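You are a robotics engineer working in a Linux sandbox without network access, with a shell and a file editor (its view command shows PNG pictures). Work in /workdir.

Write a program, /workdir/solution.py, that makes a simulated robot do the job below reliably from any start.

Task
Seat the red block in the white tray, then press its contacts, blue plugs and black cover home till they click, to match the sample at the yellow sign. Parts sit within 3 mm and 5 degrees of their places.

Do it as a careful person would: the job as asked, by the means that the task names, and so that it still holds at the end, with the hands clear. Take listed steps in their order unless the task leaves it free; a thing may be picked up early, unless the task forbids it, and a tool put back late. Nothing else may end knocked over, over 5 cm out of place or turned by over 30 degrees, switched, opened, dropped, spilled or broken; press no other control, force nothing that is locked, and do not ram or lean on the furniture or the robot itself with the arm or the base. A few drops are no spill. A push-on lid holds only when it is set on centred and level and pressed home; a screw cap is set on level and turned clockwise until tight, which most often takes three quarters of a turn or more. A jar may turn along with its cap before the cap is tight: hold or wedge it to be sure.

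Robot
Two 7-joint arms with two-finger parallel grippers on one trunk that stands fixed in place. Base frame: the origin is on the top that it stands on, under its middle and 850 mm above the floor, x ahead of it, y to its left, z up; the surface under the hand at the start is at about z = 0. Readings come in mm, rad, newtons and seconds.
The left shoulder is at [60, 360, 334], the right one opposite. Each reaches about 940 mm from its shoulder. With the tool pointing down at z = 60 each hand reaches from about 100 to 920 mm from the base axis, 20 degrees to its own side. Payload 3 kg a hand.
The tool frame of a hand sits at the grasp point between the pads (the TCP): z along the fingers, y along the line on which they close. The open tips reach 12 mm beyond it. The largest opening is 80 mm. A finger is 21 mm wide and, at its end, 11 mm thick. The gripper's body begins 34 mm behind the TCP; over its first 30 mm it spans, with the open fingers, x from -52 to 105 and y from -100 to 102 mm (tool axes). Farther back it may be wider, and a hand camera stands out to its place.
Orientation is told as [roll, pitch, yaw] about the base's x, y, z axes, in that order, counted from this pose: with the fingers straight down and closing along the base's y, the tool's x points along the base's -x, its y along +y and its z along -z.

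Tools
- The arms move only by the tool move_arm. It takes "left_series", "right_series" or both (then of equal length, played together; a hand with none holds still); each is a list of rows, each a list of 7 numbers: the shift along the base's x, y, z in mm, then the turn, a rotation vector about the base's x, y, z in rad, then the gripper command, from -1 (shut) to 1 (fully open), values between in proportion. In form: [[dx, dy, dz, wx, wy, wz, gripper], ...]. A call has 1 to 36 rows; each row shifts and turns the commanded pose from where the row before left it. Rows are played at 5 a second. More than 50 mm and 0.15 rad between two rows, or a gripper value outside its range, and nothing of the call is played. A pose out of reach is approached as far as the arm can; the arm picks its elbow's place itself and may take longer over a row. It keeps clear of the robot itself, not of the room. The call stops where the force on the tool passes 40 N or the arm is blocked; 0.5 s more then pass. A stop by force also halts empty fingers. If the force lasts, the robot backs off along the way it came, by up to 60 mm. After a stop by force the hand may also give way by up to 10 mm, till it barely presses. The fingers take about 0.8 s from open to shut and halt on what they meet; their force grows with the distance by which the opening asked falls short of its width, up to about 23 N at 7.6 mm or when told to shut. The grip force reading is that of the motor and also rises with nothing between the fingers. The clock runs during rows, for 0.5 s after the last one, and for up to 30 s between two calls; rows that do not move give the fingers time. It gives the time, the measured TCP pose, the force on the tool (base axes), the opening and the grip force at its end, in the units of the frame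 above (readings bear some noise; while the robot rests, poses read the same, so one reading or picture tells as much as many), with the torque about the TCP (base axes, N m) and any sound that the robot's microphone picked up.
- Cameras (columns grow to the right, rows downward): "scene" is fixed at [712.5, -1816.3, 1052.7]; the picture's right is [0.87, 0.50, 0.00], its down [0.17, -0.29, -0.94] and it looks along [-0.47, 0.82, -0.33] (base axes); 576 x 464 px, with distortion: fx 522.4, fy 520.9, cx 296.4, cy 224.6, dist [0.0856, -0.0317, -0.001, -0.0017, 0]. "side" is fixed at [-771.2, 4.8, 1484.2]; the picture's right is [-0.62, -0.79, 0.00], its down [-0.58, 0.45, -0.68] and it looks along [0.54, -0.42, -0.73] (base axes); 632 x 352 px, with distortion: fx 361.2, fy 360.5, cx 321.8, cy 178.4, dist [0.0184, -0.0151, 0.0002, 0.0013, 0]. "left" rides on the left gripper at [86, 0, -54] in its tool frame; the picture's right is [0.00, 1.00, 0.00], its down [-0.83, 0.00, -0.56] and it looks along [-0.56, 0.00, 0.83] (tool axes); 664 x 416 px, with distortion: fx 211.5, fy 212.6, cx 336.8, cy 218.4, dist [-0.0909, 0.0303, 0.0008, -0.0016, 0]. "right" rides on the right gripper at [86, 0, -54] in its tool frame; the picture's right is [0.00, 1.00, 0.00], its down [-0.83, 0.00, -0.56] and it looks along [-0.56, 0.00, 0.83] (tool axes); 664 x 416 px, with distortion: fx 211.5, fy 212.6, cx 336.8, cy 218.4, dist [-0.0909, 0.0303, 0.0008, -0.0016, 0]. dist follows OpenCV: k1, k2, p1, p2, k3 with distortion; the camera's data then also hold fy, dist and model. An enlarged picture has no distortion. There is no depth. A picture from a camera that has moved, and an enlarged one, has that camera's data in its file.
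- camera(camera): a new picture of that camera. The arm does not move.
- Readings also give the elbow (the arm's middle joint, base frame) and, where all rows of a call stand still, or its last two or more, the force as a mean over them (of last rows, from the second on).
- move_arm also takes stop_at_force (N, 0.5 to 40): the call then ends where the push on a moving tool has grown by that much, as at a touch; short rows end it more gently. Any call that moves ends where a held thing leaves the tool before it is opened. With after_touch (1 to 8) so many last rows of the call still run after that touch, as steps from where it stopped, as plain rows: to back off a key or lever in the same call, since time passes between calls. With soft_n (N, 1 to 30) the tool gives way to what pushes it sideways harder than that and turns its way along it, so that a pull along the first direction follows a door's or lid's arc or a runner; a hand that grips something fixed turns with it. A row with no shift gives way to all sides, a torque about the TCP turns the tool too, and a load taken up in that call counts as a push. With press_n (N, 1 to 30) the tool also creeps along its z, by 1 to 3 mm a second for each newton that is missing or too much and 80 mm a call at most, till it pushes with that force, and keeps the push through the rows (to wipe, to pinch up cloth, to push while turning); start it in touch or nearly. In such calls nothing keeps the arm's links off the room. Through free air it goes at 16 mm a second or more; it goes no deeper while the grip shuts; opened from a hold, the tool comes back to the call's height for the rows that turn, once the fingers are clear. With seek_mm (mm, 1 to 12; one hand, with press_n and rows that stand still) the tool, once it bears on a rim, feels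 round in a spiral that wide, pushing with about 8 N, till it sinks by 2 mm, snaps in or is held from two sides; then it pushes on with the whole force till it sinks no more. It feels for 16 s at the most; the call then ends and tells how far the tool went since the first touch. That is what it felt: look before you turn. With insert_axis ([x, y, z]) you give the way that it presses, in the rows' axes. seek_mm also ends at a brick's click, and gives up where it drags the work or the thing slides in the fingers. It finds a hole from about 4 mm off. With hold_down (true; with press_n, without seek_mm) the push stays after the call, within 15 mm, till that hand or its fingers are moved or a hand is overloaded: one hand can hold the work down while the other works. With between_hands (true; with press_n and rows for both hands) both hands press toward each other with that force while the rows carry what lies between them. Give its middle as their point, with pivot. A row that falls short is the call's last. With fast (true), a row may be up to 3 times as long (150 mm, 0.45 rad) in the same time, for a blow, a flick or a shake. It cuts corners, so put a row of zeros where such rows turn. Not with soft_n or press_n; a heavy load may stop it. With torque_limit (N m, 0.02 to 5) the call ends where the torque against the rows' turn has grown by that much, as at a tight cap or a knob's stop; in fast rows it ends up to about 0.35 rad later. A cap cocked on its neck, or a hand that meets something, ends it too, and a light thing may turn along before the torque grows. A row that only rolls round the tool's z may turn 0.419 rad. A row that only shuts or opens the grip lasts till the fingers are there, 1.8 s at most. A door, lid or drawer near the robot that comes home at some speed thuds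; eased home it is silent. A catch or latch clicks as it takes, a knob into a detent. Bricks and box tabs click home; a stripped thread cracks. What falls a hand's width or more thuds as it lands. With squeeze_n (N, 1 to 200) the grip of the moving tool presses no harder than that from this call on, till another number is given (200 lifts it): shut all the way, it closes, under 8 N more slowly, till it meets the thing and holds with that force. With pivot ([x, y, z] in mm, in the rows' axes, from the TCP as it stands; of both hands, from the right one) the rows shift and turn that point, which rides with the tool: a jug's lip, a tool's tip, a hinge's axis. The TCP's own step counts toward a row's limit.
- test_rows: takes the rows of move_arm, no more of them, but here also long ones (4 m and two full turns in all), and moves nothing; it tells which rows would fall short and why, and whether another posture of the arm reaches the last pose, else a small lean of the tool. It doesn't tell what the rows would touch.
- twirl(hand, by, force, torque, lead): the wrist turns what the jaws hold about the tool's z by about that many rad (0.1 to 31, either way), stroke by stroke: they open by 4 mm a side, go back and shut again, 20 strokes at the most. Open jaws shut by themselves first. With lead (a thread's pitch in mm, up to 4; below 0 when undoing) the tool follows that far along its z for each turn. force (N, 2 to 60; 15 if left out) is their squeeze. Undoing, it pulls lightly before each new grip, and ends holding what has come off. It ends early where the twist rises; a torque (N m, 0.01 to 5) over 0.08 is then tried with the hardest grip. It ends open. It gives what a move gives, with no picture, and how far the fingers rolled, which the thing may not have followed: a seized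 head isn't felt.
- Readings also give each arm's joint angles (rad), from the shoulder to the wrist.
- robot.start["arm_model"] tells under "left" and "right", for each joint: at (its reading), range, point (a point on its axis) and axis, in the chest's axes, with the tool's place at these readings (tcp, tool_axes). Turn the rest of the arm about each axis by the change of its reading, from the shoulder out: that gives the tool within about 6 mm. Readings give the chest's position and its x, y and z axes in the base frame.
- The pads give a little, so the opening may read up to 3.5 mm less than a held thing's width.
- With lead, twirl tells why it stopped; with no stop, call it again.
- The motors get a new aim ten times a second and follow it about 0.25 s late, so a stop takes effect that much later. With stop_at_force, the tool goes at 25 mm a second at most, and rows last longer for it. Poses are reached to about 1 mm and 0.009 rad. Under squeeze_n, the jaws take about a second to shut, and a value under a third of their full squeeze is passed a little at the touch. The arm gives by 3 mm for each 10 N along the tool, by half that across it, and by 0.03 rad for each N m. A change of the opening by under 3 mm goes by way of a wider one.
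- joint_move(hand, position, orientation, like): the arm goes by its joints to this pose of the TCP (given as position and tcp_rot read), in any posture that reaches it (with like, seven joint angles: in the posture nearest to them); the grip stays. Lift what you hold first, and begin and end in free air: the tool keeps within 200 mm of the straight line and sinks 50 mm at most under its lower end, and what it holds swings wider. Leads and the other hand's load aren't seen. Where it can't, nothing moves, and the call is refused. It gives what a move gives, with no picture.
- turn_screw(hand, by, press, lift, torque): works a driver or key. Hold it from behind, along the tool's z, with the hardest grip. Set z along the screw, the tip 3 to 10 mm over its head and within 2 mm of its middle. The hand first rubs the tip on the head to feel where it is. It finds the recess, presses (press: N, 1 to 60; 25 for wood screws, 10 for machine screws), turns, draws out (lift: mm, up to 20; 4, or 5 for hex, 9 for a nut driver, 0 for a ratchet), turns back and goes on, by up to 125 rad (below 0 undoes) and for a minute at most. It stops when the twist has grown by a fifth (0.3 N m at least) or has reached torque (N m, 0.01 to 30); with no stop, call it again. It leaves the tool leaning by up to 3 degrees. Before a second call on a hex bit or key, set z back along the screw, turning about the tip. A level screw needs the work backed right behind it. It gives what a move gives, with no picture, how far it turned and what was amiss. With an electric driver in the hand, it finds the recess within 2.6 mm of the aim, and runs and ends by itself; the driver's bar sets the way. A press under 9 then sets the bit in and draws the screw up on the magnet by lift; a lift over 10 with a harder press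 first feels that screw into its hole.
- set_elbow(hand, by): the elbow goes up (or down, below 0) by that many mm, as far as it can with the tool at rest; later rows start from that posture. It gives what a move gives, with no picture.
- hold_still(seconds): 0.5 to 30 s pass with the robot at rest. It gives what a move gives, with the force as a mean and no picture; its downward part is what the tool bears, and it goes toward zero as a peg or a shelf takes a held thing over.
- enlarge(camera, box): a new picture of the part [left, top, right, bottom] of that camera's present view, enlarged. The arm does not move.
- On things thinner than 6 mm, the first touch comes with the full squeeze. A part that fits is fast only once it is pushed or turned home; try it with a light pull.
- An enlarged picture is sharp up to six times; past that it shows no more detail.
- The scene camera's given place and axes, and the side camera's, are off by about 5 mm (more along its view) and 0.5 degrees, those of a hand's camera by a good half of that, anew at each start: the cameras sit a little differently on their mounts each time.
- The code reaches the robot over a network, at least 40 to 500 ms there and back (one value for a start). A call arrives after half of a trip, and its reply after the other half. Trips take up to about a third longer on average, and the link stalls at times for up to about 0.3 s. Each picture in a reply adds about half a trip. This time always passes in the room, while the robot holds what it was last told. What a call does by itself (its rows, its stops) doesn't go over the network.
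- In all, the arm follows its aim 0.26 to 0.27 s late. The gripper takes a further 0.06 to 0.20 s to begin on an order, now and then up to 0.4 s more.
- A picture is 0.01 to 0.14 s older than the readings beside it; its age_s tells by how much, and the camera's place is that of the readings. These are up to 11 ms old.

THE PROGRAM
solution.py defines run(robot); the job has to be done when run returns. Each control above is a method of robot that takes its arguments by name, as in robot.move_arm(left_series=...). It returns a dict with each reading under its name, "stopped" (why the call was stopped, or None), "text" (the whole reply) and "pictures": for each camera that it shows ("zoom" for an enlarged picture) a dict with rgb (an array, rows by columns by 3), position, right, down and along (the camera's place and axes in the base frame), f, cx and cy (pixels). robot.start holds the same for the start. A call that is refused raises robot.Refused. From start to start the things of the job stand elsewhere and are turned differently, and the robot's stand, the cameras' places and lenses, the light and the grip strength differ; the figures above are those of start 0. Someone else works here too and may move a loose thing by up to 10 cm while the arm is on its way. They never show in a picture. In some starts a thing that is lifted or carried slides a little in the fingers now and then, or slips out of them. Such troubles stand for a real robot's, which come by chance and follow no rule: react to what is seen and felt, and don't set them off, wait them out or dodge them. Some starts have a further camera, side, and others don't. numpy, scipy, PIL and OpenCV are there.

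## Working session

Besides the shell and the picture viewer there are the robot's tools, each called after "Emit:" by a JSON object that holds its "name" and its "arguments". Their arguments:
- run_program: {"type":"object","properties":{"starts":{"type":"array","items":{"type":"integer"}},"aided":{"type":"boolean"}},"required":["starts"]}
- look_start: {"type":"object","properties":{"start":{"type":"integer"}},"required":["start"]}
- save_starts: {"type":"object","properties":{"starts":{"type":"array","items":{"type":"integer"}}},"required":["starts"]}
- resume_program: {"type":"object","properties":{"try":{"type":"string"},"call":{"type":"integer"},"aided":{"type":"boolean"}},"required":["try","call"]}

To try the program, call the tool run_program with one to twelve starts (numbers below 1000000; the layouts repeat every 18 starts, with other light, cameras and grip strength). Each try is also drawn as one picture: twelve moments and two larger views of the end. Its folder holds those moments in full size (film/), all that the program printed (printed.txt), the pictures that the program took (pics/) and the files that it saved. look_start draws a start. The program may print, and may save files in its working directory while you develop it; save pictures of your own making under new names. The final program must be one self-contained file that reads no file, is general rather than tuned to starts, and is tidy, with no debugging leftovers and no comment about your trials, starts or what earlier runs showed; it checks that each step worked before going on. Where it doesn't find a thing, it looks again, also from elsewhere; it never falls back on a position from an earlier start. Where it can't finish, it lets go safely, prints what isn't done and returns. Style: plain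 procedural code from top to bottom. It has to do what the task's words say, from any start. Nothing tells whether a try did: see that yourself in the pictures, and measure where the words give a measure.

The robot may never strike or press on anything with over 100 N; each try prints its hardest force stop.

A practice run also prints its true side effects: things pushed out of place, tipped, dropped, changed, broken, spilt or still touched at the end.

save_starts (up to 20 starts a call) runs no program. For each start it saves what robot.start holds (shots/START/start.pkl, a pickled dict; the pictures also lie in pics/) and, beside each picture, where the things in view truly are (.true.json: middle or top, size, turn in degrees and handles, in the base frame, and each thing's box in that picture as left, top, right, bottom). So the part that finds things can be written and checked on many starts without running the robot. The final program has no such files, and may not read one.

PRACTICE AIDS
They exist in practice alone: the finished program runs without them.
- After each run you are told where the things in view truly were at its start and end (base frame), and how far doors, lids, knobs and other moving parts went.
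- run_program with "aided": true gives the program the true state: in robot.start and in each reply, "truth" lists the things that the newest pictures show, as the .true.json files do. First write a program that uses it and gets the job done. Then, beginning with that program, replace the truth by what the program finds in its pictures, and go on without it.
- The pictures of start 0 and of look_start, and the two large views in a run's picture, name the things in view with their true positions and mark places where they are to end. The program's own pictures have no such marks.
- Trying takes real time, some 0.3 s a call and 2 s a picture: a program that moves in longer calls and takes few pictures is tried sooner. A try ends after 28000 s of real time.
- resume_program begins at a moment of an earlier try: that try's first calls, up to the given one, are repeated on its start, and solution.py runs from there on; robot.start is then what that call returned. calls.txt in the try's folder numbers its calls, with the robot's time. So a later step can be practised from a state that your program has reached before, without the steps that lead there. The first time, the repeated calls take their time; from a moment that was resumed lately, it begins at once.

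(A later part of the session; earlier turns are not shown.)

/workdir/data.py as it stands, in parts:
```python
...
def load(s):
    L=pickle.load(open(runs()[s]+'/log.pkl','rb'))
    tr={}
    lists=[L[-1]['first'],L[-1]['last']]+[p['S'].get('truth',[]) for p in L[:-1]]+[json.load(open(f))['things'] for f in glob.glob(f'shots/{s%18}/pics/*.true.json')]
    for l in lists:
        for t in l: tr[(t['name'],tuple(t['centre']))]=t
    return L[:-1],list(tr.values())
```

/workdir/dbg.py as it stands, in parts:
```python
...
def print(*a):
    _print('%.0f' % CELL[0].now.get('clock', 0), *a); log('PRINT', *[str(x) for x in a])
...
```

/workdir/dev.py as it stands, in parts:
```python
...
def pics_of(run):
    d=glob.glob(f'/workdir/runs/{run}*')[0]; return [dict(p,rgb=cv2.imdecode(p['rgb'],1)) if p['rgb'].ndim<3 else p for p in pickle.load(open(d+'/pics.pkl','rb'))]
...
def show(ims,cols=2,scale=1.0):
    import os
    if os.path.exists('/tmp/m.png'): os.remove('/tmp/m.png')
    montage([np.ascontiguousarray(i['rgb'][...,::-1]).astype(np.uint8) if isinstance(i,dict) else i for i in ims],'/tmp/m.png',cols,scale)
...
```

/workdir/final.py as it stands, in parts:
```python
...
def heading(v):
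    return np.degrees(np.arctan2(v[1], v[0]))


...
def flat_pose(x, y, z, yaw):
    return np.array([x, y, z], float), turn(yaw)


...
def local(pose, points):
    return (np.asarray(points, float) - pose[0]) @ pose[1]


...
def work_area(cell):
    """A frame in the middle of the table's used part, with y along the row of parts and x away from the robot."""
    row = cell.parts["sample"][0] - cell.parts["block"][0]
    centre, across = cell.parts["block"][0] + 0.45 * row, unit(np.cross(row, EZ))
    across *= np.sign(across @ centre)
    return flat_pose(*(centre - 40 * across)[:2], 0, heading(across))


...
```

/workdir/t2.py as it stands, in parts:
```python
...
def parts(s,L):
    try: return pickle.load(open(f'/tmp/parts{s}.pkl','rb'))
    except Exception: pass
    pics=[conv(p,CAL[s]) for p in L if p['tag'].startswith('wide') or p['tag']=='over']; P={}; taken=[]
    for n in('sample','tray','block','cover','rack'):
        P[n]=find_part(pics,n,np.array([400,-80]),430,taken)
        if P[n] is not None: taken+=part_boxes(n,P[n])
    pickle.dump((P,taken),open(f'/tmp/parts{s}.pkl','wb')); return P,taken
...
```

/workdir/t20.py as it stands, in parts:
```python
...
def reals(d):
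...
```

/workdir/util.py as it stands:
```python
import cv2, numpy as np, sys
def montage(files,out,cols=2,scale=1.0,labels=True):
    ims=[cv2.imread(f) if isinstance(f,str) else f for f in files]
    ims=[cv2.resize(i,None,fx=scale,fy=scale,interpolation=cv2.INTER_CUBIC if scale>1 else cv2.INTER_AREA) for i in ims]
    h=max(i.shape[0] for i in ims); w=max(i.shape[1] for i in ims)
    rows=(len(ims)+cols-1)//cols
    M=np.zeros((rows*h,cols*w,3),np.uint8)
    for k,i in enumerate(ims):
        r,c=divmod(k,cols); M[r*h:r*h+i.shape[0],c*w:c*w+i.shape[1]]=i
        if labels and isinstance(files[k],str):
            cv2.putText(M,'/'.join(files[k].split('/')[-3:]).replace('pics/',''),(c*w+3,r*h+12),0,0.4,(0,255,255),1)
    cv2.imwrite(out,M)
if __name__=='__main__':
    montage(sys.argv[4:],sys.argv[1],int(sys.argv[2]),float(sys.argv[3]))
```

```bash
cd /workdir; cat ctx.py; grep -n -E "==|PRINT|unwind|unwound|force on the tool passed|grasp|find_pins" runs/025_start231/trace.txt | cut -c1-250 | sed -n 1,120p
```

```text
import sys,glob
d=glob.glob(f'/workdir/runs/{sys.argv[1]}')[0]; t0,t1=float(sys.argv[2]),float(sys.argv[3]); w=int(sys.argv[4]) if len(sys.argv)>4 else 230
for l in open(d+'/trace.txt'):
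    if t0<=float(l[:7].split()[0])<=t1 and ' photo ' not in l: print(l.rstrip()[:w].replace('  ',' '))
21:  31.2 == survey real 53 cpu 8
34:  45.7  find_pins [pic5,pic6,pic7,pic8] b[225.1  68.   18.9   1.1]:0.71 g[483.2 -69.8  20.6   1.4]:0.69 b[318.6 -58.6  19.    0.2]:0.68 s[ 460.3 -179.4   20.2    0.5]:0.52 s[544.6 -37.8  20.5   2.7]:0.50 g[289.2 -31.3   5.1  95.2]:0.47 s[322.   96
41:  75.4 == seat_block real 230 cpu 35
47:  85.2  find_pins [pic10,pic11] s[544.8 -37.   20.1   1.3]:0.54 s[648.2 -32.9   3.   91.5]:0.14
49:  95.8  grasp block <577.2 -87.5 -0.4|-147.7 -0.0 -0.0> [right,<597.5 -74.7 22.1|32.3 0.0 0.0>] 68
69: 121.2 == clear_cover real 341 cpu 46
70: 121.2 == seat_pin 0 silver real 342 cpu 47
75: 129.3  find_pins [pic17,pic18] s[544.8 -37.   21.1   1.9]:0.57 s[519.6 -50.5  21.6   0.5]:0.13
77: 135.8  grasp silver <544.2 -37.3 0.1|-0.0 1.6 -0.9> [right,<544.9 -36.9 34.1|-0.0 0.0 -0.0>] 22
93: 153.2 == seat_pin 1 gold real 396 cpu 51
98: 158.0  find_pins [pic21,pic22] g[483.1 -68.9  20.3   0.6]:0.78 s[460.  -19.6   2.   98.6]:0.21
100: 163.9  grasp gold <482.9 -69.1 -0.7|-0.0 0.5 -0.3> [right,<483.1 -68.9 33.3|30.0 0.0 -0.0>] 22
116: 183.7 == seat_pin 2 silver real 452 cpu 56
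121: 189.9  find_pins [pic25,pic26] s[ 460.7 -178.6   21.1    0.9]:0.50 s[ 477.8 -196.9   20.4    1.8]:0.16 s[ 451.3 -139.1    5.2   94.5]:0.11
123: 196.1  grasp silver <460.8 -178.3 0.1|-0.0 -0.1 0.9> [right,<460.7 -178.7 34.1|105.0 -0.0 -0.0>] 22
139: 214.4 == seat_pin 5 silver real 508 cpu 61
144: 220.0  find_pins [pic29,pic30] s[321.6  97.1  20.6   0.3]:0.53 s[289.9 112.2  20.6   0.8]:0.16
146: 227.6  grasp silver <321.4 97.1 -0.4|0.0 0.3 -0.1> [right,<321.6 97.1 33.6|120.0 -0.0 0.0>] 22
162: 245.8 == seat_pin 6 silver real 569 cpu 68
167: 251.2  find_pins [pic33,pic34] s[390.8 -59.3  24.6   0.5]:0.23 s[351.6 -55.9   6.3  95.6]:0.22 s[ 404.1 -107.9    5.2   91.8]:0.20
174: 262.0  find_pins [pic35,pic36] s[199.1 266.3  21.1   1.8]:0.11
175: 262.0 == survey real 608 cpu 75
187: 278.2  find_pins [pic37,pic38,pic39,pic40] b[318.6 -58.6  19.2   0.4]:0.71 b[225.3  68.   19.    0.7]:0.71 g[289.  -31.7   5.3  98.2]:0.50 s[390.7 -59.7  24.1   1.5]:0.19 s[247.6  49.3  20.8   0.9]:0.18 s[337.1 269.9  -0.2  99.4]:0.16 s[247.1 21
188: 278.2 == survey real 692 cpu 105
200: 320.3  find_pins [pic41,pic42,pic43,pic44] b[225.3  68.2  19.    1.3]:0.72 b[318.7 -58.5  19.    0.2]:0.69 g[288.6 -31.7   5.6  98.7]:0.49 s[390.8 -59.6  24.4   0.5]:0.31 s[249.4  48.   25.1   3. ]:0.19 s[276.8 186.   21.1   4.8]:0.19 s[310.4 30
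205: 355.9  find_pins [pic45,pic46] b[225.1  68.   19.1   0.7]:0.78 s[268.5  28.5   6.2  94.7]:0.15 s[246.7  49.2  25.4   3.3]:0.12
210: 366.4  find_pins [pic47,pic48] s[300.5 171.7   7.7  92. ]:0.13 s[286.1 209.8  20.9   1.5]:0.10
215: 377.5  find_pins [pic49,pic50] b[225.   68.   19.1   0.5]:0.80 s[229.6 103.9   5.1  96.2]:0.18
220: 388.1  find_pins [pic51,pic52] b[318.9 -58.4  20.1   0.9]:0.82 g[289.2 -31.7   6.6  97.6]:0.58
225: 398.2  find_pins [pic53,pic54] b[318.6 -58.6  19.3   0.2]:0.82 g[288.6 -31.7   5.7  97.3]:0.66
232: 416.1  find_pins [pic55,pic56] s[310.  308.8   0.5  88.6]:0.19 s[307.7 329.5  22.2   1.3]:0.18 s[326.2 311.7  20.6   1.2]:0.18 s[280.  333.4   7.   96.3]:0.11 s[335.8 273.8  -3.4 102.1]:0.10
237: 430.3  find_pins [pic57,pic58] 
242: 441.1  find_pins [pic59,pic60] s[251.3 123.5   9.3  88. ]:0.10 s[279.  153.8   6.3  94.9]:0.11
251: 453.2  find_pins [pic61,pic62] s[214.5 245.5  19.9   2.2]:0.16
256: 462.7  find_pins [pic63,pic64] b[228.2  63.   20.3   3.2]:0.24 s[264.8  69.3   4.7  93.4]:0.11
261: 471.8  find_pins [pic65,pic66] s[364.4 252.8   2.3  89.4]:0.17
266: 481.7  find_pins [pic67,pic68] 
274: 497.1  find_pins [pic69,pic70] 
275: 497.1 == search_patch [125.6  42.2   0. ] real 1074 cpu 190
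276: 497.1  unwind right [-1.087, 0.066, 2.169, 2.704, -0.119, 0.482, -0.311]
278: 504.8  unwound joint [1.047, -0.29, 0.052, 2.642, 0.028, 0.791, -0.424] None
285: 512.5  find_pins [pic71,pic72,pic73] b[225.3  67.4  18.5   0.6]:0.72 s[232.5 -50.7  21.1   1.6]:0.13 s[111.7  81.2  20.9   0.8]:0.12
286: 512.5 == search_patch [311.6 -93.1   0. ] real 1100 cpu 197
293: 530.2  find_pins [pic74,pic75,pic76] b[318.7 -58.4  18.7   0.6]:0.73 g[288.5 -31.6   5.2  97.6]:0.55 s[390.8 -59.6  25.    1.4]:0.32 s[259.   39.1  20.6   1.6]:0.22 s[239.3  55.4   2.5  97.3]:0.17 s[ 359.2 -178.1   21.1    1.5]:0.15 s[231.9 -50.
294: 530.2 == search_patch [ 497.6 -228.4    0. ] real 1128 cpu 205
301: 547.7  find_pins [pic77,pic78,pic79] s[ 401.6 -341.1    3.6   95. ]:0.36 s[ 586.7 -359.5   21.4    1.8]:0.20 s[ 613.3 -363.8   21.1    1.2]:0.17 s[361.9 -93.2  21.2   0.4]:0.11 s[ 457.9 -138.3   21.6    3.2]:0.11
302: 547.7 == search_patch [638.7 -34.3   0. ] real 1154 cpu 212
312: 560.0  find_pins [pic80,pic81] s[515.1 101.   21.1   2.1]:0.22 s[504.5 -32.   20.9   5.1]:0.17 s[538.   67.5   6.8  91.5]:0.17 s[569.1  36.1   6.1  92.9]:0.15 s[644.5 -40.2   7.8  90.5]:0.14 s[528.1  13.6   5.5  92.3]:0.13 s[600.6  14.8  20.8   
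313: 560.0 == search_patch [452.7 101.    0. ] real 1172 cpu 216
321: 570.7  find_pins [pic82,pic83] s[374.  231.8   3.8  96.1]:0.16 s[393.6 120.4  21.3   3.4]:0.16 s[419.7  21.8  21.1   1.3]:0.16 s[536.7  68.1   3.1  95.1]:0.16 s[411.6 201.4  20.8   3.3]:0.14 s[351.4 137.3  24.5   1.4]:0.13 s[325.3 145.5  23.5   
322: 570.7 == search_patch [266.7 236.3   0. ] real 1191 cpu 222
353: 619.3  find_pins [pic89,pic90,pic91] s[244.2 375.4   1.3  97.3]:0.18 s[408.8 211.2   0.8  91.9]:0.16 s[212.  252.5  21.    3.4]:0.16 s[335.9 272.2   0.3  95.4]:0.15 s[307.  224.7  14.7  86.8]:0.15 s[183.7 319.1  20.7   2.7]:0.13 s[255.  102.7  2
359: 639.9 PRINT silver pin 7: the arm was stopped on its way
360: 639.9 == seat_pin 6 silver real 1282 cpu 234
365: 645.9  find_pins [pic93,pic94] s[ 417.8 -338.8   21.3    2. ]:0.12
370: 657.1  find_pins [pic95,pic96] b[225.4  67.9  18.5   1.2]:0.80 s[307.9  57.3   6.1  91.3]:0.19 b[257.7  56.7  39.3   4.8]:0.14
375: 667.0  find_pins [pic97,pic98] s[ 606.5 -387.8   19.3    4.2]:0.37 s[ 614.  -365.7   17.9    4.2]:0.21 s[ 586.8 -360.2   21.     5.1]:0.17
380: 680.4  find_pins [pic99,pic100] s[ 630.6 -378.8   21.5    3.5]:0.35 s[ 595.7 -365.4   23.7    0.7]:0.26 s[ 606.4 -388.    19.1    5.4]:0.13 s[ 578.5 -383.5    3.5   95.1]:0.15
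389: 704.4  find_pins [pic102,pic103] s[ 641.9 -370.1   18.8    4. ]:0.25 s[ 642.1 -343.7   22.9    6.4]:0.21 s[ 648.9 -411.6    6.3  101.4]:0.20 s[ 665.7 -366.    21.7    4.4]:0.13
394: 712.0  find_pins [pic104,pic105] s[ 572.4 -371.8   21.6    1.3]:0.29 b[ 553.8 -400.4    2.8   96. ]:0.20 s[ 560.5 -331.1   21.2    3.9]:0.13
395: 718.3   play r 5  <599.0 -386.4 107.2|44.5 -0.3 -1.5> err [ 27.4 -14.7  43.6] F [1.2 1.5 3.7] w 21.80 e28 [ 245. -341.  605.] ['stops so far: 2, the hardest at 44 N', 'stopped in row 4 (right hand): the force on the tool passed its limit ']
396: 718.3 PRINT silver pin 7: the arm was stopped on its way
397: 718.3 == seat_pin 6 silver real 1419 cpu 258
402: 723.1  find_pins [pic106,pic107] b[ 612.2 -357.5   18.1    3.4]:0.15 b[ 571.6 -371.9   18.6    8.7]:0.14
414: 743.0  find_pins [pic108,pic109] s[217.9 404.3   3.6 104.2]:0.26 s[244.4 375.2  -0.8  90.1]:0.30 s[236.5 413.9  20.9   2.5]:0.13 s[225.4 382.8  19.5   2.6]:0.12 s[260.5 412.1  20.2   4. ]:0.11
415: 743.0 PRINT silver pin 7: there is no room to take it
416: 743.0 == seat_pin 6 silver real 1471 cpu 265
436: 764.4  find_pins [pic110,pic111] s[196.1 411.6  22.2   1.1]:0.24 s[245.2 373.1  -0.6  89.7]:0.16 s[216.5 401.9   3.5 107.7]:0.12
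444: 779.8  find_pins [pic112,pic113] s[246.6 370.6  20.6   1.9]:0.21 s[229.6 389.1   0.7  92.2]:0.22 s[194.2 412.5   0.9  99.8]:0.15 s[284.7 357.9  20.9   4.4]:0.12
450: 792.4  find_pins [pic114,pic115] s[477.6 -13.2  46.5   6.2]:0.15 s[458.6   7.4  27.9  91.5]:0.11
455: 801.2  find_pins [pic116,pic117] s[373.5 244.    2.7  87.5]:0.18 s[409.1 209.6   1.1  90.9]:0.15
461: 812.2  find_pins [pic118,pic119] s[388.4 112.2  22.3   2.8]:0.13 s[362.4 102.   20.6   3.6]:0.10
466: 821.7  find_pins [pic120,pic121] s[447.2  -1.2   4.8  95.1]:0.20 s[422.5  52.7  60.4   8.1]:0.11
471: 831.9  find_pins [pic122,pic123] s[525.   91.6   3.1  95.2]:0.18
472: 831.9 == survey real 1615 cpu 291
484: 847.7  find_pins [pic124,pic125,pic126,pic127] b[318.4 -58.5  19.1   0.6]:0.70 b[225.1  68.   19.1   0.6]:0.69 g[288.6 -31.8   5.5  97.9]:0.51 s[390.5 -59.6  24.6   1. ]:0.35 s[234.6 -49.6  21.4   5.7]:0.19 s[345.7 273.7   0.1  95.9]:0.18 s[252.
490: 882.0  find_pins [pic128,pic129] s[299.2 314.5  20.3   7.1]:0.19 s[344.9 274.1  -0.1  88.9]:0.18
496: 895.8  find_pins [pic130,pic131] g[288.5 -31.9   5.1  96.2]:0.66 s[233.8 -50.1  21.4   3. ]:0.14
497: 895.8  unwind right [-1.222, 0.187, 2.075, 2.765, -0.342, 0.492, -0.398]
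499: 905.2  unwound joint [0.923, -0.361, -0.003, 2.709, 0.003, 0.787, -0.648] None
504: 910.8  find_pins [pic132,pic133] s[390.6 -59.3  24.7   0.4]:0.48 s[349.7 -84.9  21.1   1.3]:0.19 s[389.3 -92.6   5.4  92.7]:0.12
506: 918.4  grasp silver <390.4 -59.2 3.7|-0.0 0.4 0.1> [right,<390.6 -59.3 37.7|75.0 0.0 0.0>] 22
522: 937.3 == seat_pin 7 gold real 1775 cpu 332
527: 943.6  find_pins [pic136,pic137] b[318.3 -58.2  18.8   1. ]:0.83 g[288.  -31.3   4.9  97.2]:0.64
529: 951.5  grasp gold <303.8 -17.7 7.5|122.2 49.6 78.9> [right,<300.8 -20.3 14.0|-139.3 0.0 0.0>] 16
534: 956.2 == hand_over right real 1802 cpu 336
558: 994.9 == seat_pin 3 blue real 1873 cpu 337
563:1000.4  find_pins [pic142,pic143] b[319.1 -58.4  18.5   0.9]:0.82
565:1007.4  grasp blue <319.0 -58.2 -0.5|0.0 0.5 0.7> [left,<319.2 -58.5 33.0|-60.0 0.0 -0.0>] 22
581:1025.8 == seat_pin 4 blue real 1933 cpu 344
586:1031.2  find_pins [pic146,pic147] b[225.5  68.   18.7   1.1]:0.82 s[253.2  59.   25.7   7.8]:0.14
588:1039.0  grasp blue <225.8 68.0 -0.3|-0.0 -1.0 0.2> [left,<225.4 67.9 36.4|-120.0 24.0 0.0>] 22
604:1058.5 == seat_cover real 1990 cpu 351
610:1064.1  find_pins [pic150,pic151] s[374.2 247.1   3.9  93.8]:0.21 s[381.  175.5   1.4  98.5]:0.17 s[356.2 205.5  20.6   4.7]:0.16 s[281.6 113.7  21.2   1.9]:0.10
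612:1074.6  grasp cover <345.2 172.0 -0.7|121.3 0.0 0.0> [left,<351.4 161.8 16.3|-58.7 -0.0 -0.0>] 68
640:1114.6 PRINT Done.
```

```bash
cd /workdir && grep -n -E "stopped in row" runs/025_start238/trace.txt | grep -v "changed by as" | cut -c1-300; grep -n -E "==|PRINT|unwind|unwound| feel" runs/025_start238/trace.txt | cut -c1-250; grep -c unwound runs/025*/trace.txt
```

```text
188: 274.3   play l 2  <342.2 -218.3 60.3|-177.3 -12.0 -0.8> err [ -0.7   0.7 -15.2] F [-0.2  0.3  1.7] w 7.00 e107 [271. 173. 499.] ['the left tool went since the first touch: [-0.9, 0.9, -15.0]', 'heard: snap', 'stopped in row 2 (left hand): it sank and bears again, or is held from']
189: 274.3  feel ['the left tool went since the first touch: [-0.9, 0.9, -15.0]', 'heard: snap', 'stopped in row 2 (left hand): it sank and bears again, or is held from two sides; the commanded pose is now the measured one']
211: 306.2   play l 2  <360.2 -248.3 56.5|-102.4 0.1 -0.5> err [  0.1   0.7 -15. ] F [-0.6  1.1  0.1] w 7.00 e59 [236. 137. 492.] ['the left tool went since the first touch: [-0.2, 0.6, -13.4]', 'heard: snap', 'stopped in row 2 (left hand): it sank and bears again, or is held from']
212: 306.2  feel ['the left tool went since the first touch: [-0.2, 0.6, -13.4]', 'heard: snap', 'stopped in row 2 (left hand): it sank and bears again, or is held from two sides; the commanded pose is now the measured one']
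255: 376.1   play r 12 22.0 <340.3 -240.2 76.9|167.5 -0.2 -0.2> err [4.7 1.7 9.3] F [1.  0.8 6.3] w 0.20 e-21 [ 139. -349.  652.] ['heard: snap', 'stops so far: 1, the hardest at 47 N', 'stopped in row 11 (right hand): the force on the tool passed its limit']
31:  47.1 == survey real 92 cpu 17
53:  97.0 == seat_block real 275 cpu 44
83: 144.1 == clear_cover real 371 cpu 54
84: 144.1 == seat_pin 0 silver real 372 cpu 54
107: 172.1 == seat_pin 1 gold real 423 cpu 58
145: 234.5 == seat_pin 2 silver real 526 cpu 67
189: 274.3  feel ['the left tool went since the first touch: [-0.9, 0.9, -15.0]', 'heard: snap', 'stopped in row 2 (left hand): it sank and bears again, or is held from two sides; the commanded pose is now the measured one']
192: 277.0 == seat_pin 5 silver real 613 cpu 74
212: 306.2  feel ['the left tool went since the first touch: [-0.2, 0.6, -13.4]', 'heard: snap', 'stopped in row 2 (left hand): it sank and bears again, or is held from two sides; the commanded pose is now the measured one']
215: 308.7 == seat_pin 6 silver real 675 cpu 80
227: 326.3 == hand_over left real 710 cpu 85
253: 369.3 == press_pin right 6 real 787 cpu 87
258: 377.3 == seat_pin 7 gold real 797 cpu 87
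282: 424.9 == seat_pin 3 blue real 884 cpu 99
288: 430.9  unwind left [-0.138, -0.024, 1.374, 2.674, 0.061, 0.469, -2.026]
290: 440.0  unwound joint [1.194, -0.262, 0.033, 2.616, 0.012, 0.784, -1.997] None
308: 460.3 == seat_pin 4 blue real 952 cpu 107
331: 494.5 == press_pin left 4 real 1023 cpu 114
336: 501.2 == seat_cover real 1034 cpu 115
372: 555.1 PRINT Done.
runs/025_start216/trace.txt:0
runs/025_start220/trace.txt:1
runs/025_start225/trace.txt:0
runs/025_start226/trace.txt:0
runs/025_start227/trace.txt:0
runs/025_start228/trace.txt:0
runs/025_start229/trace.txt:0
runs/025_start230/trace.txt:0
runs/025_start231/trace.txt:2
runs/025_start232/trace.txt:0
runs/025_start233/trace.txt:2
runs/025_start238/trace.txt:1
```

```bash
cd /workdir && python3 ctx.py 025_start238 356 378 260; echo; python3 ctx.py 025_start238 486 502 260; echo; python3 ctx.py 025_start231 619 641 260; python3 ctx.py 025_start231 680 719 200; cat > t27.py <<'EOF'
from dev import *
P=pics_of('025_start231')
show([P[i] for i in (33,34,132,133,99,105)],3,0.75)
EOF
python3 t27.py
```

```text
 358.6  play r 8 <334.2 -245.0 113.9|77.7 -0.4 0.1> err [-2.1 -2.1 0.2] F [0.1 0. 0.4] w 6.60 e-41 [ 85. -394. 657.]
 358.6 base pic45 <350.5 -232.4 14.4|167.5 0.0 -0.0> 0.76
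 361.4  play r 5 4.0 <336.4 -241.0 78.6|77.8 0.2 -0.3> err [ 0.8 0.9 -1.2] F [-1.1 -0.2 -0.3] w 6.60 e-11 [ 133. -340. 652.]
 361.4 lower -1.17
 363.8  play r 8 7.0 <336.2 -241.7 64.2|77.8 -0.1 0.3> err [0.6 0.2 0.2] F [-0.2 -0.1 4.7] w 6.60 e17 [ 142. -306. 647.]
 363.8 lower -2.57
 365.4  play r 6 16.0 <336.1 -240.8 60.4|77.8 -0.5 -0.9> err [ 0.5 1.1 11. ] F [-1.2 -0.9 5.3] w 7.20 e27 [ 143. -295. 642.] ['stopped in row 4 (right hand): the force on the tool changed by as muc']
 365.4 lower 4.63
 367.7  play r 1 <336.1 -240.8 60.6|77.8 -0.5 -1.0> err [0. 0. 0.2] F [-0.3 1.6 3.2] w 11.90 e27 [ 143. -295. 642.]
 369.3  play r 1 <335.7 -240.0 99.0|77.8 -0.5 -1.0> err [-0.4 0.8 -1.5] F [-0.3 -0.6 0.3] w 12.00 e-47 [ 114. -387. 654.]
 369.3 == press_pin right 6 real 787 cpu 87
 372.9  play r 12 <336.1 -241.4 101.3|167.8 0.0 -0.1> err [ 0.5 0.5 -0.1] F [-0.7 0.6 1. ] w 0.10 e-78 [ 119. -420. 648.]
 376.1  play r 12 22.0 <340.3 -240.2 76.9|167.5 -0.2 -0.2> err [4.7 1.7 9.3] F [1. 0.8 6.3] w 0.20 e-21 [ 139. -349. 652.] ['heard: snap', 'stops so far: 1, the hardest at 47 N', 'stopped in row 11 (right hand): the force on the tool passed its limit']
 376.1 lower 0.45
 377.3  play r 1 <339.3 -242.5 113.1|167.5 -0.1 0.0> err [-1. -2.3 1.2] F [0.4 0.6 0. ] w 0.10 e-91 [ 108. -439. 647.] ['stops so far: 1, the hardest at 47 N']
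 377.3 == seat_pin 7 gold real 797 cpu 87

 486.8  play l 5 4.0 <384.6 -252.6 80.9|167.7 11.9 0.1> err [-0.4 0.7 0.7] F [-0.5 0.  0.2] w 6.50 e-11 [177. 117. 517.] ['stops so far: 1, the hardest at 47 N']
 486.8 lower 0.66
 489.7  play l 9 7.0 <384.6 -252.6 64.8|167.7 11.9 0.1> err [-0.4 0.7 0.4] F [-0.4 1.2 3.2] w 6.50 e-10 [180. 110. 510.] ['stops so far: 1, the hardest at 47 N']
 489.7 lower -2.44
 491.8  play l 6 16.0 <384.3 -253.4 61.0|167.6 12.4 -0.4> err [-0.7 -0.1 11.2] F [-0.4 1.4 0.7] w 6.50 e-11 [181. 107. 508.] ['stops so far: 1, the hardest at 47 N', 'stopped in row 6 (left hand): the force on the tool changed by as much']
 491.8 lower 4.76
 493.5  play l 1 <384.4 -253.3 61.2|167.7 12.3 0.1> err [0.1 0.1 0.2] F [-0.8 0.  0.6] w 12.60 e-10 [182. 109. 507.] ['stops so far: 1, the hardest at 47 N']
 494.5  play l 1 <386.2 -253.1 99.8|167.7 12.3 0.1> err [ 1.9 0.3 -1.3] F [ 1.4 -0.4 -0.4] w 12.60 e-8 [177. 122. 525.] ['stops so far: 1, the hardest at 47 N']
 494.5 == press_pin left 4 real 1023 cpu 114
 496.6  play l 2 <385.2 -253.2 98.1|167.4 0.0 0.1> err [-0.  0.2 0.7] F [ 0.2 -0.6 0.1] w 0.00 e18 [205. 126. 514.] ['stops so far: 1, the hardest at 47 N']
 499.9  play l 12 22.0 <385.8 -254.5 72.7|167.5 0.3 0.4> err [ 0.6 -1.1 9.1] F [-1.3 2.4 15.1] w 0.00 e21 [210. 123. 498.] ['heard: snap', 'stops so far: 1, the hardest at 47 N']
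 499.9 lower 0.27
 501.2  play l 1 <385.4 -253.6 98.4|167.5 0.0 0.1> err [-0.4 0.9 -9.3] F [-0.7 -0.4 0.4] w 0.00 e19 [205. 126. 514.] ['stops so far: 1, the hardest at 47 N']
 501.2 == seat_cover real 1034 cpu 115

 619.3 elbow -214.48 -> -211.43 [-221.5 434.  483.8] None
 619.3 find_pins [pic89,pic90,pic91] s[244.2 375.4  1.3 97.3]:0.18 s[408.8 211.2  0.8 91.9]:0.16 s[212. 252.5 21.  3.4]:0.16 s[335.9 272.2  0.3 95.4]:0.15 s[307. 224.7 14.7 86.8]:0.15 s[183.7 319.1 20.7  2.7]:0.13 s[255. 102.7 21.1  0.4]:0.1
 629.5  play l 12 <174.6 146.3 192.5|-126.0 29.6 -0.2> err [-182.1 446.8  68.9] F [-0.4 0.3 0.5] w 80.20 e-231 [-216. 385. 513.]
 631.8 elbow -231.10 -> -9.23 [ 5.8 441.6 645.1] None
 635.8  play l 10 <330.3 -217.8 122.6|-173.8 -0.3 0.5> err [-0.9 -0.1 -1. ] F [ 0.3 0.2 -0.2] w 80.20 e23 [180. 158. 563.]
 639.9  play l 7 <275.4 -290.3 123.8|-135.6 -0.1 -0.2> err [10.8 13.3 0.2] F [0.3 0.6 0.3] w 80.20 e78 [216. 138. 517.] ['stops so far: 1', 'stopped in row 7 (left hand): the arm was blocked (arm near the other ']
 639.9 PRINT silver pin 7: the arm was stopped on its way
 639.9 == seat_pin 6 silver real 1282 cpu 234
 680.4  play l 24 <534.1 -273.1 173.1|16.0 -20.2 0.1> err [1.6 1.2 0.9] F [ 0. -0.5 0.2] w 80.20 e-2 [239. 118. 460.] ['stops so far: 1']
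 680.4 find_pins [pic99,pic100] s[ 630.6 -378.8  21.5  3.5]:0.35 s[ 595.7 -365.4  23.7  0.7]:0.26 s[ 606.4 -388.  19.1  5.4]:0.13 s[ 578.5 -383.5  3.5  95.1]:0.15
 689.5  play l 19 <536.1 -280.5 175.2|-118.0 -19.8 0.0> err [1.6 1.4 0.9] F [-1.5 0. -0.2] w 80.20 e101 [319. 181. 427.] ['stops so far: 1']
 691.8 elbow 100.90 -> 60.12 [286.9 155.7 451.1] None
 697.9  play l 26 <564.2 565.7 419.5|-22.9 0.1 0.1> err [-0.8 0.7 -0.5] F [ 0.5 -0.8 0.3] w 80.20 e3 [118. 386. 656.] ['stops so far: 1']
 701.8  play r 8 <670.8 -424.2 142.2|43.4 0.1 0.4> err [ 1.6 0.5 -0.5] F [ 1.2 -0.6 -0.1] w 12.90 e28 [ 272. -354. 583.] ['stops so far: 1']
 704.4  play r 3 <585.9 -340.4 141.7|43.2 0.1 -0.2> err [-0.9 -3. -1. ] F [ 0.6 0.2 -0.3] w 12.90 e14 [ 215. -341. 621.] ['stops so far: 1']
 704.4 find_pins [pic102,pic103] s[ 641.9 -370.1  18.8  4. ]:0.25 s[ 642.1 -343.7  22.9  6.4]:0.21 s[ 648.9 -411.6  6.3 101.4]:0.20 s[ 665.7 -366.  21.7  4.4]:0.13
 709.3  play r 1 <553.8 -323.3 144.1|40.5 -0.1 -0.4> err [-0.3 -1.5 -0.8] F [-0.4 -0.4 0.9] w 12.90 e14 [ 191. -337. 630.] ['stops so far: 1']
 712.0  play r 3 <633.5 -414.1 144.5|40.7 0.1 0.1> err [ 1.5 -1. -0.4] F [ 0. -0.1 0.4] w 12.90 e27 [ 246. -350. 604.] ['stops so far: 1']
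 712.0 find_pins [pic104,pic105] s[ 572.4 -371.8  21.6  1.3]:0.29 b[ 553.8 -400.4  2.8  96. ]:0.20 s[ 560.5 -331.1  21.2  3.9]:0.13
 718.3  play r 5 <599.0 -386.4 107.2|44.5 -0.3 -1.5> err [ 27.4 -14.7 43.6] F [1.2 1.5 3.7] w 21.80 e28 [ 245. -341. 605.] ['stops so far: 2, the hardest at 44 N', 'stopped in row 4 (right hand): 
 718.3 PRINT silver pin 7: the arm was stopped on its way
 718.3 == seat_pin 6 silver real 1419 cpu 258
```

View /tmp/m.png

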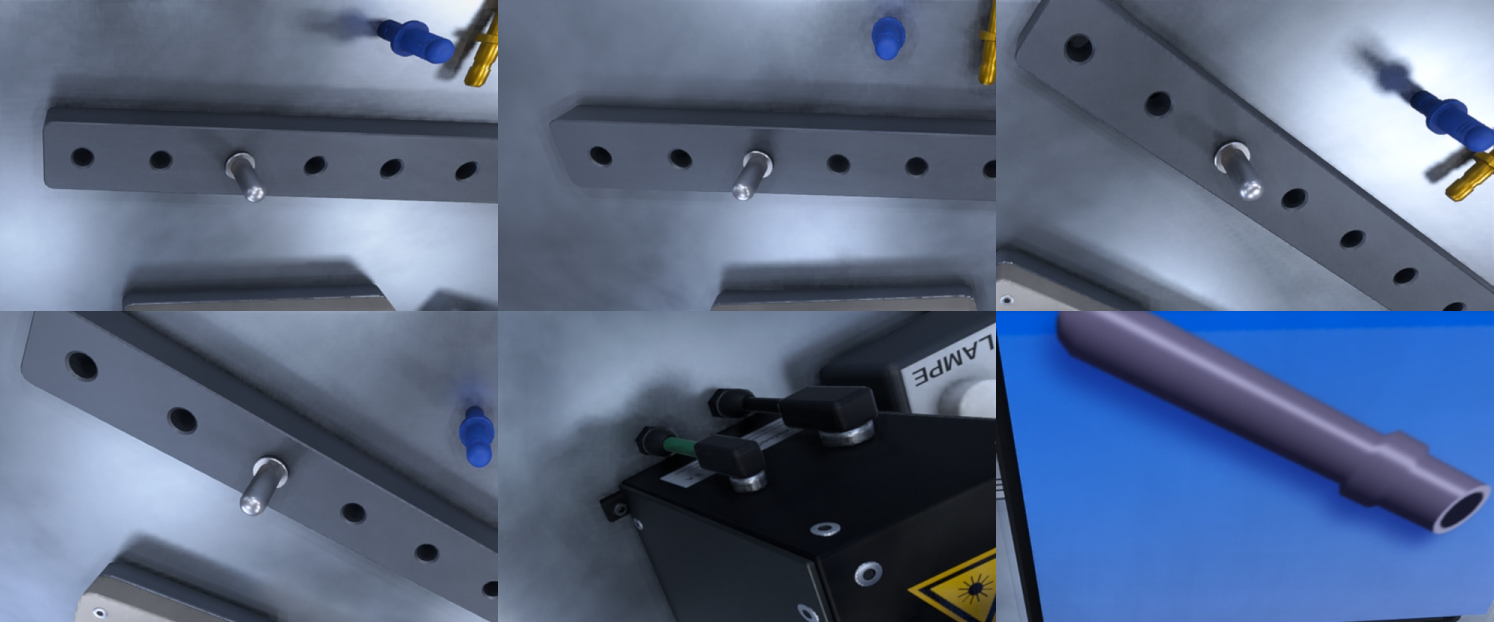

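```bash
cd /workdir && cat > t29.py <<'EOF'
from t20 import *
seen={}
for d in sorted(glob.glob('runs/02[125]_*')):
    n=int(d.split('start')[1])%18
    if n in seen or 'Done.' not in open(d+'/printed.txt').read(): continue
    FP=pickle.load(open(d+'/fp.pkl','rb')); parts=FP[0][4]
    area=work_area(SimpleNamespace(parts=parts)); R=reals(d)
    q=local(area,np.array([r[2] for r in R])); seen[n]=1
    print(n,area[0][:2].round(),round(heading(area[1][:,0])),'pins x',q[:,0].min().round(),q[:,0].max().round(),'y',q[:,1].min().round(),q[:,1].max().round(),{k:local(area,v[0])[:2].round().tolist() for k,v in parts.items()})
    if n in (0,15): print('   ghosts',local(area,np.array([[401,-341,0],[586,-359,0],[572,-371,0],[244,375,0],[217,404,0],[310,308,0],[539,-470,0]]))[:,:2].round().tolist())
EOF
python3 t29.py; python3 -c "
import cv2
from util import montage
" ; ls shots/15 shots/15/pics
```

```text
shots/15:
pics
start.pkl

shots/15/pics:
000_left.json
000_left.png
000_left.true.json
000_right.json
000_right.png
000_right.true.json
000_scene.json
000_scene.png
000_scene.true.json
000_side.json
000_side.png
000_side.true.jsonTraceback (most recent call last):
  File "/workdir/t29.py", line 6, in <module>
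    FP=pickle.load(open(d+'/fp.pkl','rb')); parts=FP[0][4]
                   ~~~~^^^^^^^^^^^^^^^^^^
FileNotFoundError: [Errno 2] No such file or directory: 'runs/021_start0/fp.pkl'
```

```bash
cd /workdir && cat > t29.py <<'EOF'
from t20 import *
seen={}
for d in sorted(glob.glob('runs/02[125]_*'))[::-1]:
    n=int(d.split('start')[1])%18
    if n in seen or 'Done.' not in open(d+'/printed.txt').read(): continue
    parts={}
    for l in open(d+'/trace.txt'):
        m=re.match(r'\s*([\d.]+)\s+find_part \S+ (\w+) <(\S+) (\S+) (\S+)\|(\S+)',l)
        if 'seat_block' in l: break
        if m: parts[m[2]]=flat_pose(*map(float,m.group(3,4,5,6)))
    area=work_area(SimpleNamespace(parts=parts)); R=reals(d)
    q=local(area,np.array([r[2] for r in R])); seen[n]=1
    print(n,area[0][:2].round(),round(heading(area[1][:,0])),'pins x',q[:,0].min().round(),q[:,0].max().round(),'y',q[:,1].min().round(),q[:,1].max().round(),{k[:4]:local(area,v[0])[:2].round().astype(int).tolist() for k,v in parts.items()})
    if n in (0,15): print('   ghosts',local(area,np.array([[401,-341,0],[586,-359,0],[572,-371,0],[244,375,0],[217,404,0],[310,308,0],[539,-470,0]]))[:,:2].round().tolist())
EOF
python3 t29.py
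```

```text
4 [ 275. -209.] 7 pins x -107.0 101.0 y -157.0 208.0 {'samp': [40, 301], 'tray': [72, -34], 'bloc': [40, -246], 'cove': [106, 133], 'rack': [-34, 43]}
17 [411. -99.] 52 pins x -96.0 34.0 y -127.0 235.0 {'samp': [40, 303], 'tray': [62, -35], 'bloc': [40, -248], 'cove': [73, 100], 'rack': [-31, 44]}
16 [412.  49.] 54 pins x -100.0 122.0 y -180.0 104.0 {'samp': [40, 248], 'tray': [55, -50], 'bloc': [40, -203], 'cove': [103, 159], 'rack': [-43, -8]}
15 [383.   5.] 54 pins x -102.0 61.0 y -171.0 164.0 {'samp': [40, 259], 'tray': [80, -32], 'bloc': [40, -212], 'cove': [112, 129], 'rack': [-40, 3]}
   ghosts [[-269.0, -219.0], [-174.0, -379.0], [-192.0, -375.0], [216.0, 331.0], [224.0, 370.0], [201.0, 238.0], [-291.0, -407.0]]
14 [370.   4.] 51 pins x -131.0 21.0 y -94.0 173.0 {'samp': [40, 251], 'tray': [89, -49], 'bloc': [40, -205], 'cove': [83, 108], 'rack': [-30, -9]}
13 [376. -22.] 48 pins x -73.0 112.0 y -142.0 223.0 {'samp': [40, 275], 'tray': [100, -13], 'bloc': [40, -225], 'cove': [108, 121], 'rack': [-14, 11]}
12 [362.  -2.] 49 pins x -129.0 23.0 y -141.0 203.0 {'samp': [40, 250], 'tray': [98, -56], 'bloc': [40, -204], 'cove': [107, 124], 'rack': [-20, -12]}
11 [381. -20.] 49 pins x -152.0 112.0 y -132.0 203.0 {'samp': [40, 275], 'tray': [97, 14], 'bloc': [40, -225], 'cove': [104, 136], 'rack': [-18, 13]}
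10 [383. -11.] 51 pins x -112.0 103.0 y -130.0 179.0 {'samp': [40, 270], 'tray': [92, -60], 'bloc': [40, -221], 'cove': [108, 112], 'rack': [-26, 10]}
9 [394.  49.] 52 pins x -152.0 30.0 y -150.0 105.0 {'samp': [40, 236], 'tray': [66, -44], 'bloc': [40, -193], 'cove': [125, 112], 'rack': [-32, -23]}
0 [376.  19.] 55 pins x -125.0 -5.0 y -219.0 178.0 {'samp': [40, 244], 'tray': [64, -3], 'bloc': [40, -200], 'cove': [131, 175], 'rack': [-48, -9]}
   ghosts [[-282.0, -225.0], [-192.0, -387.0], [-210.0, -383.0], [218.0, 311.0], [227.0, 349.0], [200.0, 218.0], [-310.0, -412.0]]
8 [407.  38.] 52 pins x -161.0 51.0 y -225.0 79.0 {'samp': [40, 253], 'tray': [82, -52], 'bloc': [40, -207], 'cove': [109, 157], 'rack': [-32, -6]}
7 [430. -43.] 53 pins x -126.0 43.0 y -111.0 190.0 {'samp': [40, 277], 'tray': [73, -63], 'bloc': [40, -227], 'cove': [93, 165], 'rack': [-36, 20]}
6 [371. -10.] 49 pins x -148.0 61.0 y -158.0 234.0 {'samp': [40, 261], 'tray': [69, -26], 'bloc': [40, -214], 'cove': [78, 109], 'rack': [-20, 0]}
5 [380.   7.] 53 pins x -167.0 28.0 y -96.0 157.0 {'samp': [40, 257], 'tray': [94, -35], 'bloc': [40, -210], 'cove': [83, 110], 'rack': [-39, 1]}
3 [378.   2.] 52 pins x -121.0 128.0 y -123.0 154.0 {'samp': [40, 257], 'tray': [91, -19], 'bloc': [40, -211], 'cove': [82, 100], 'rack': [-48, -61]}
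2 [387. -40.] 47 pins x -108.0 61.0 y -136.0 230.0 {'samp': [40, 296], 'tray': [105, 13], 'bloc': [40, -243], 'cove': [87, 152], 'rack': [-9, 33]}
1 [377. -20.] 49 pins x -142.0 65.0 y -134.0 98.0 {'samp': [40, 273], 'tray': [89, -75], 'bloc': [40, -224], 'cove': [91, 138], 'rack': [-17, 11]}
```

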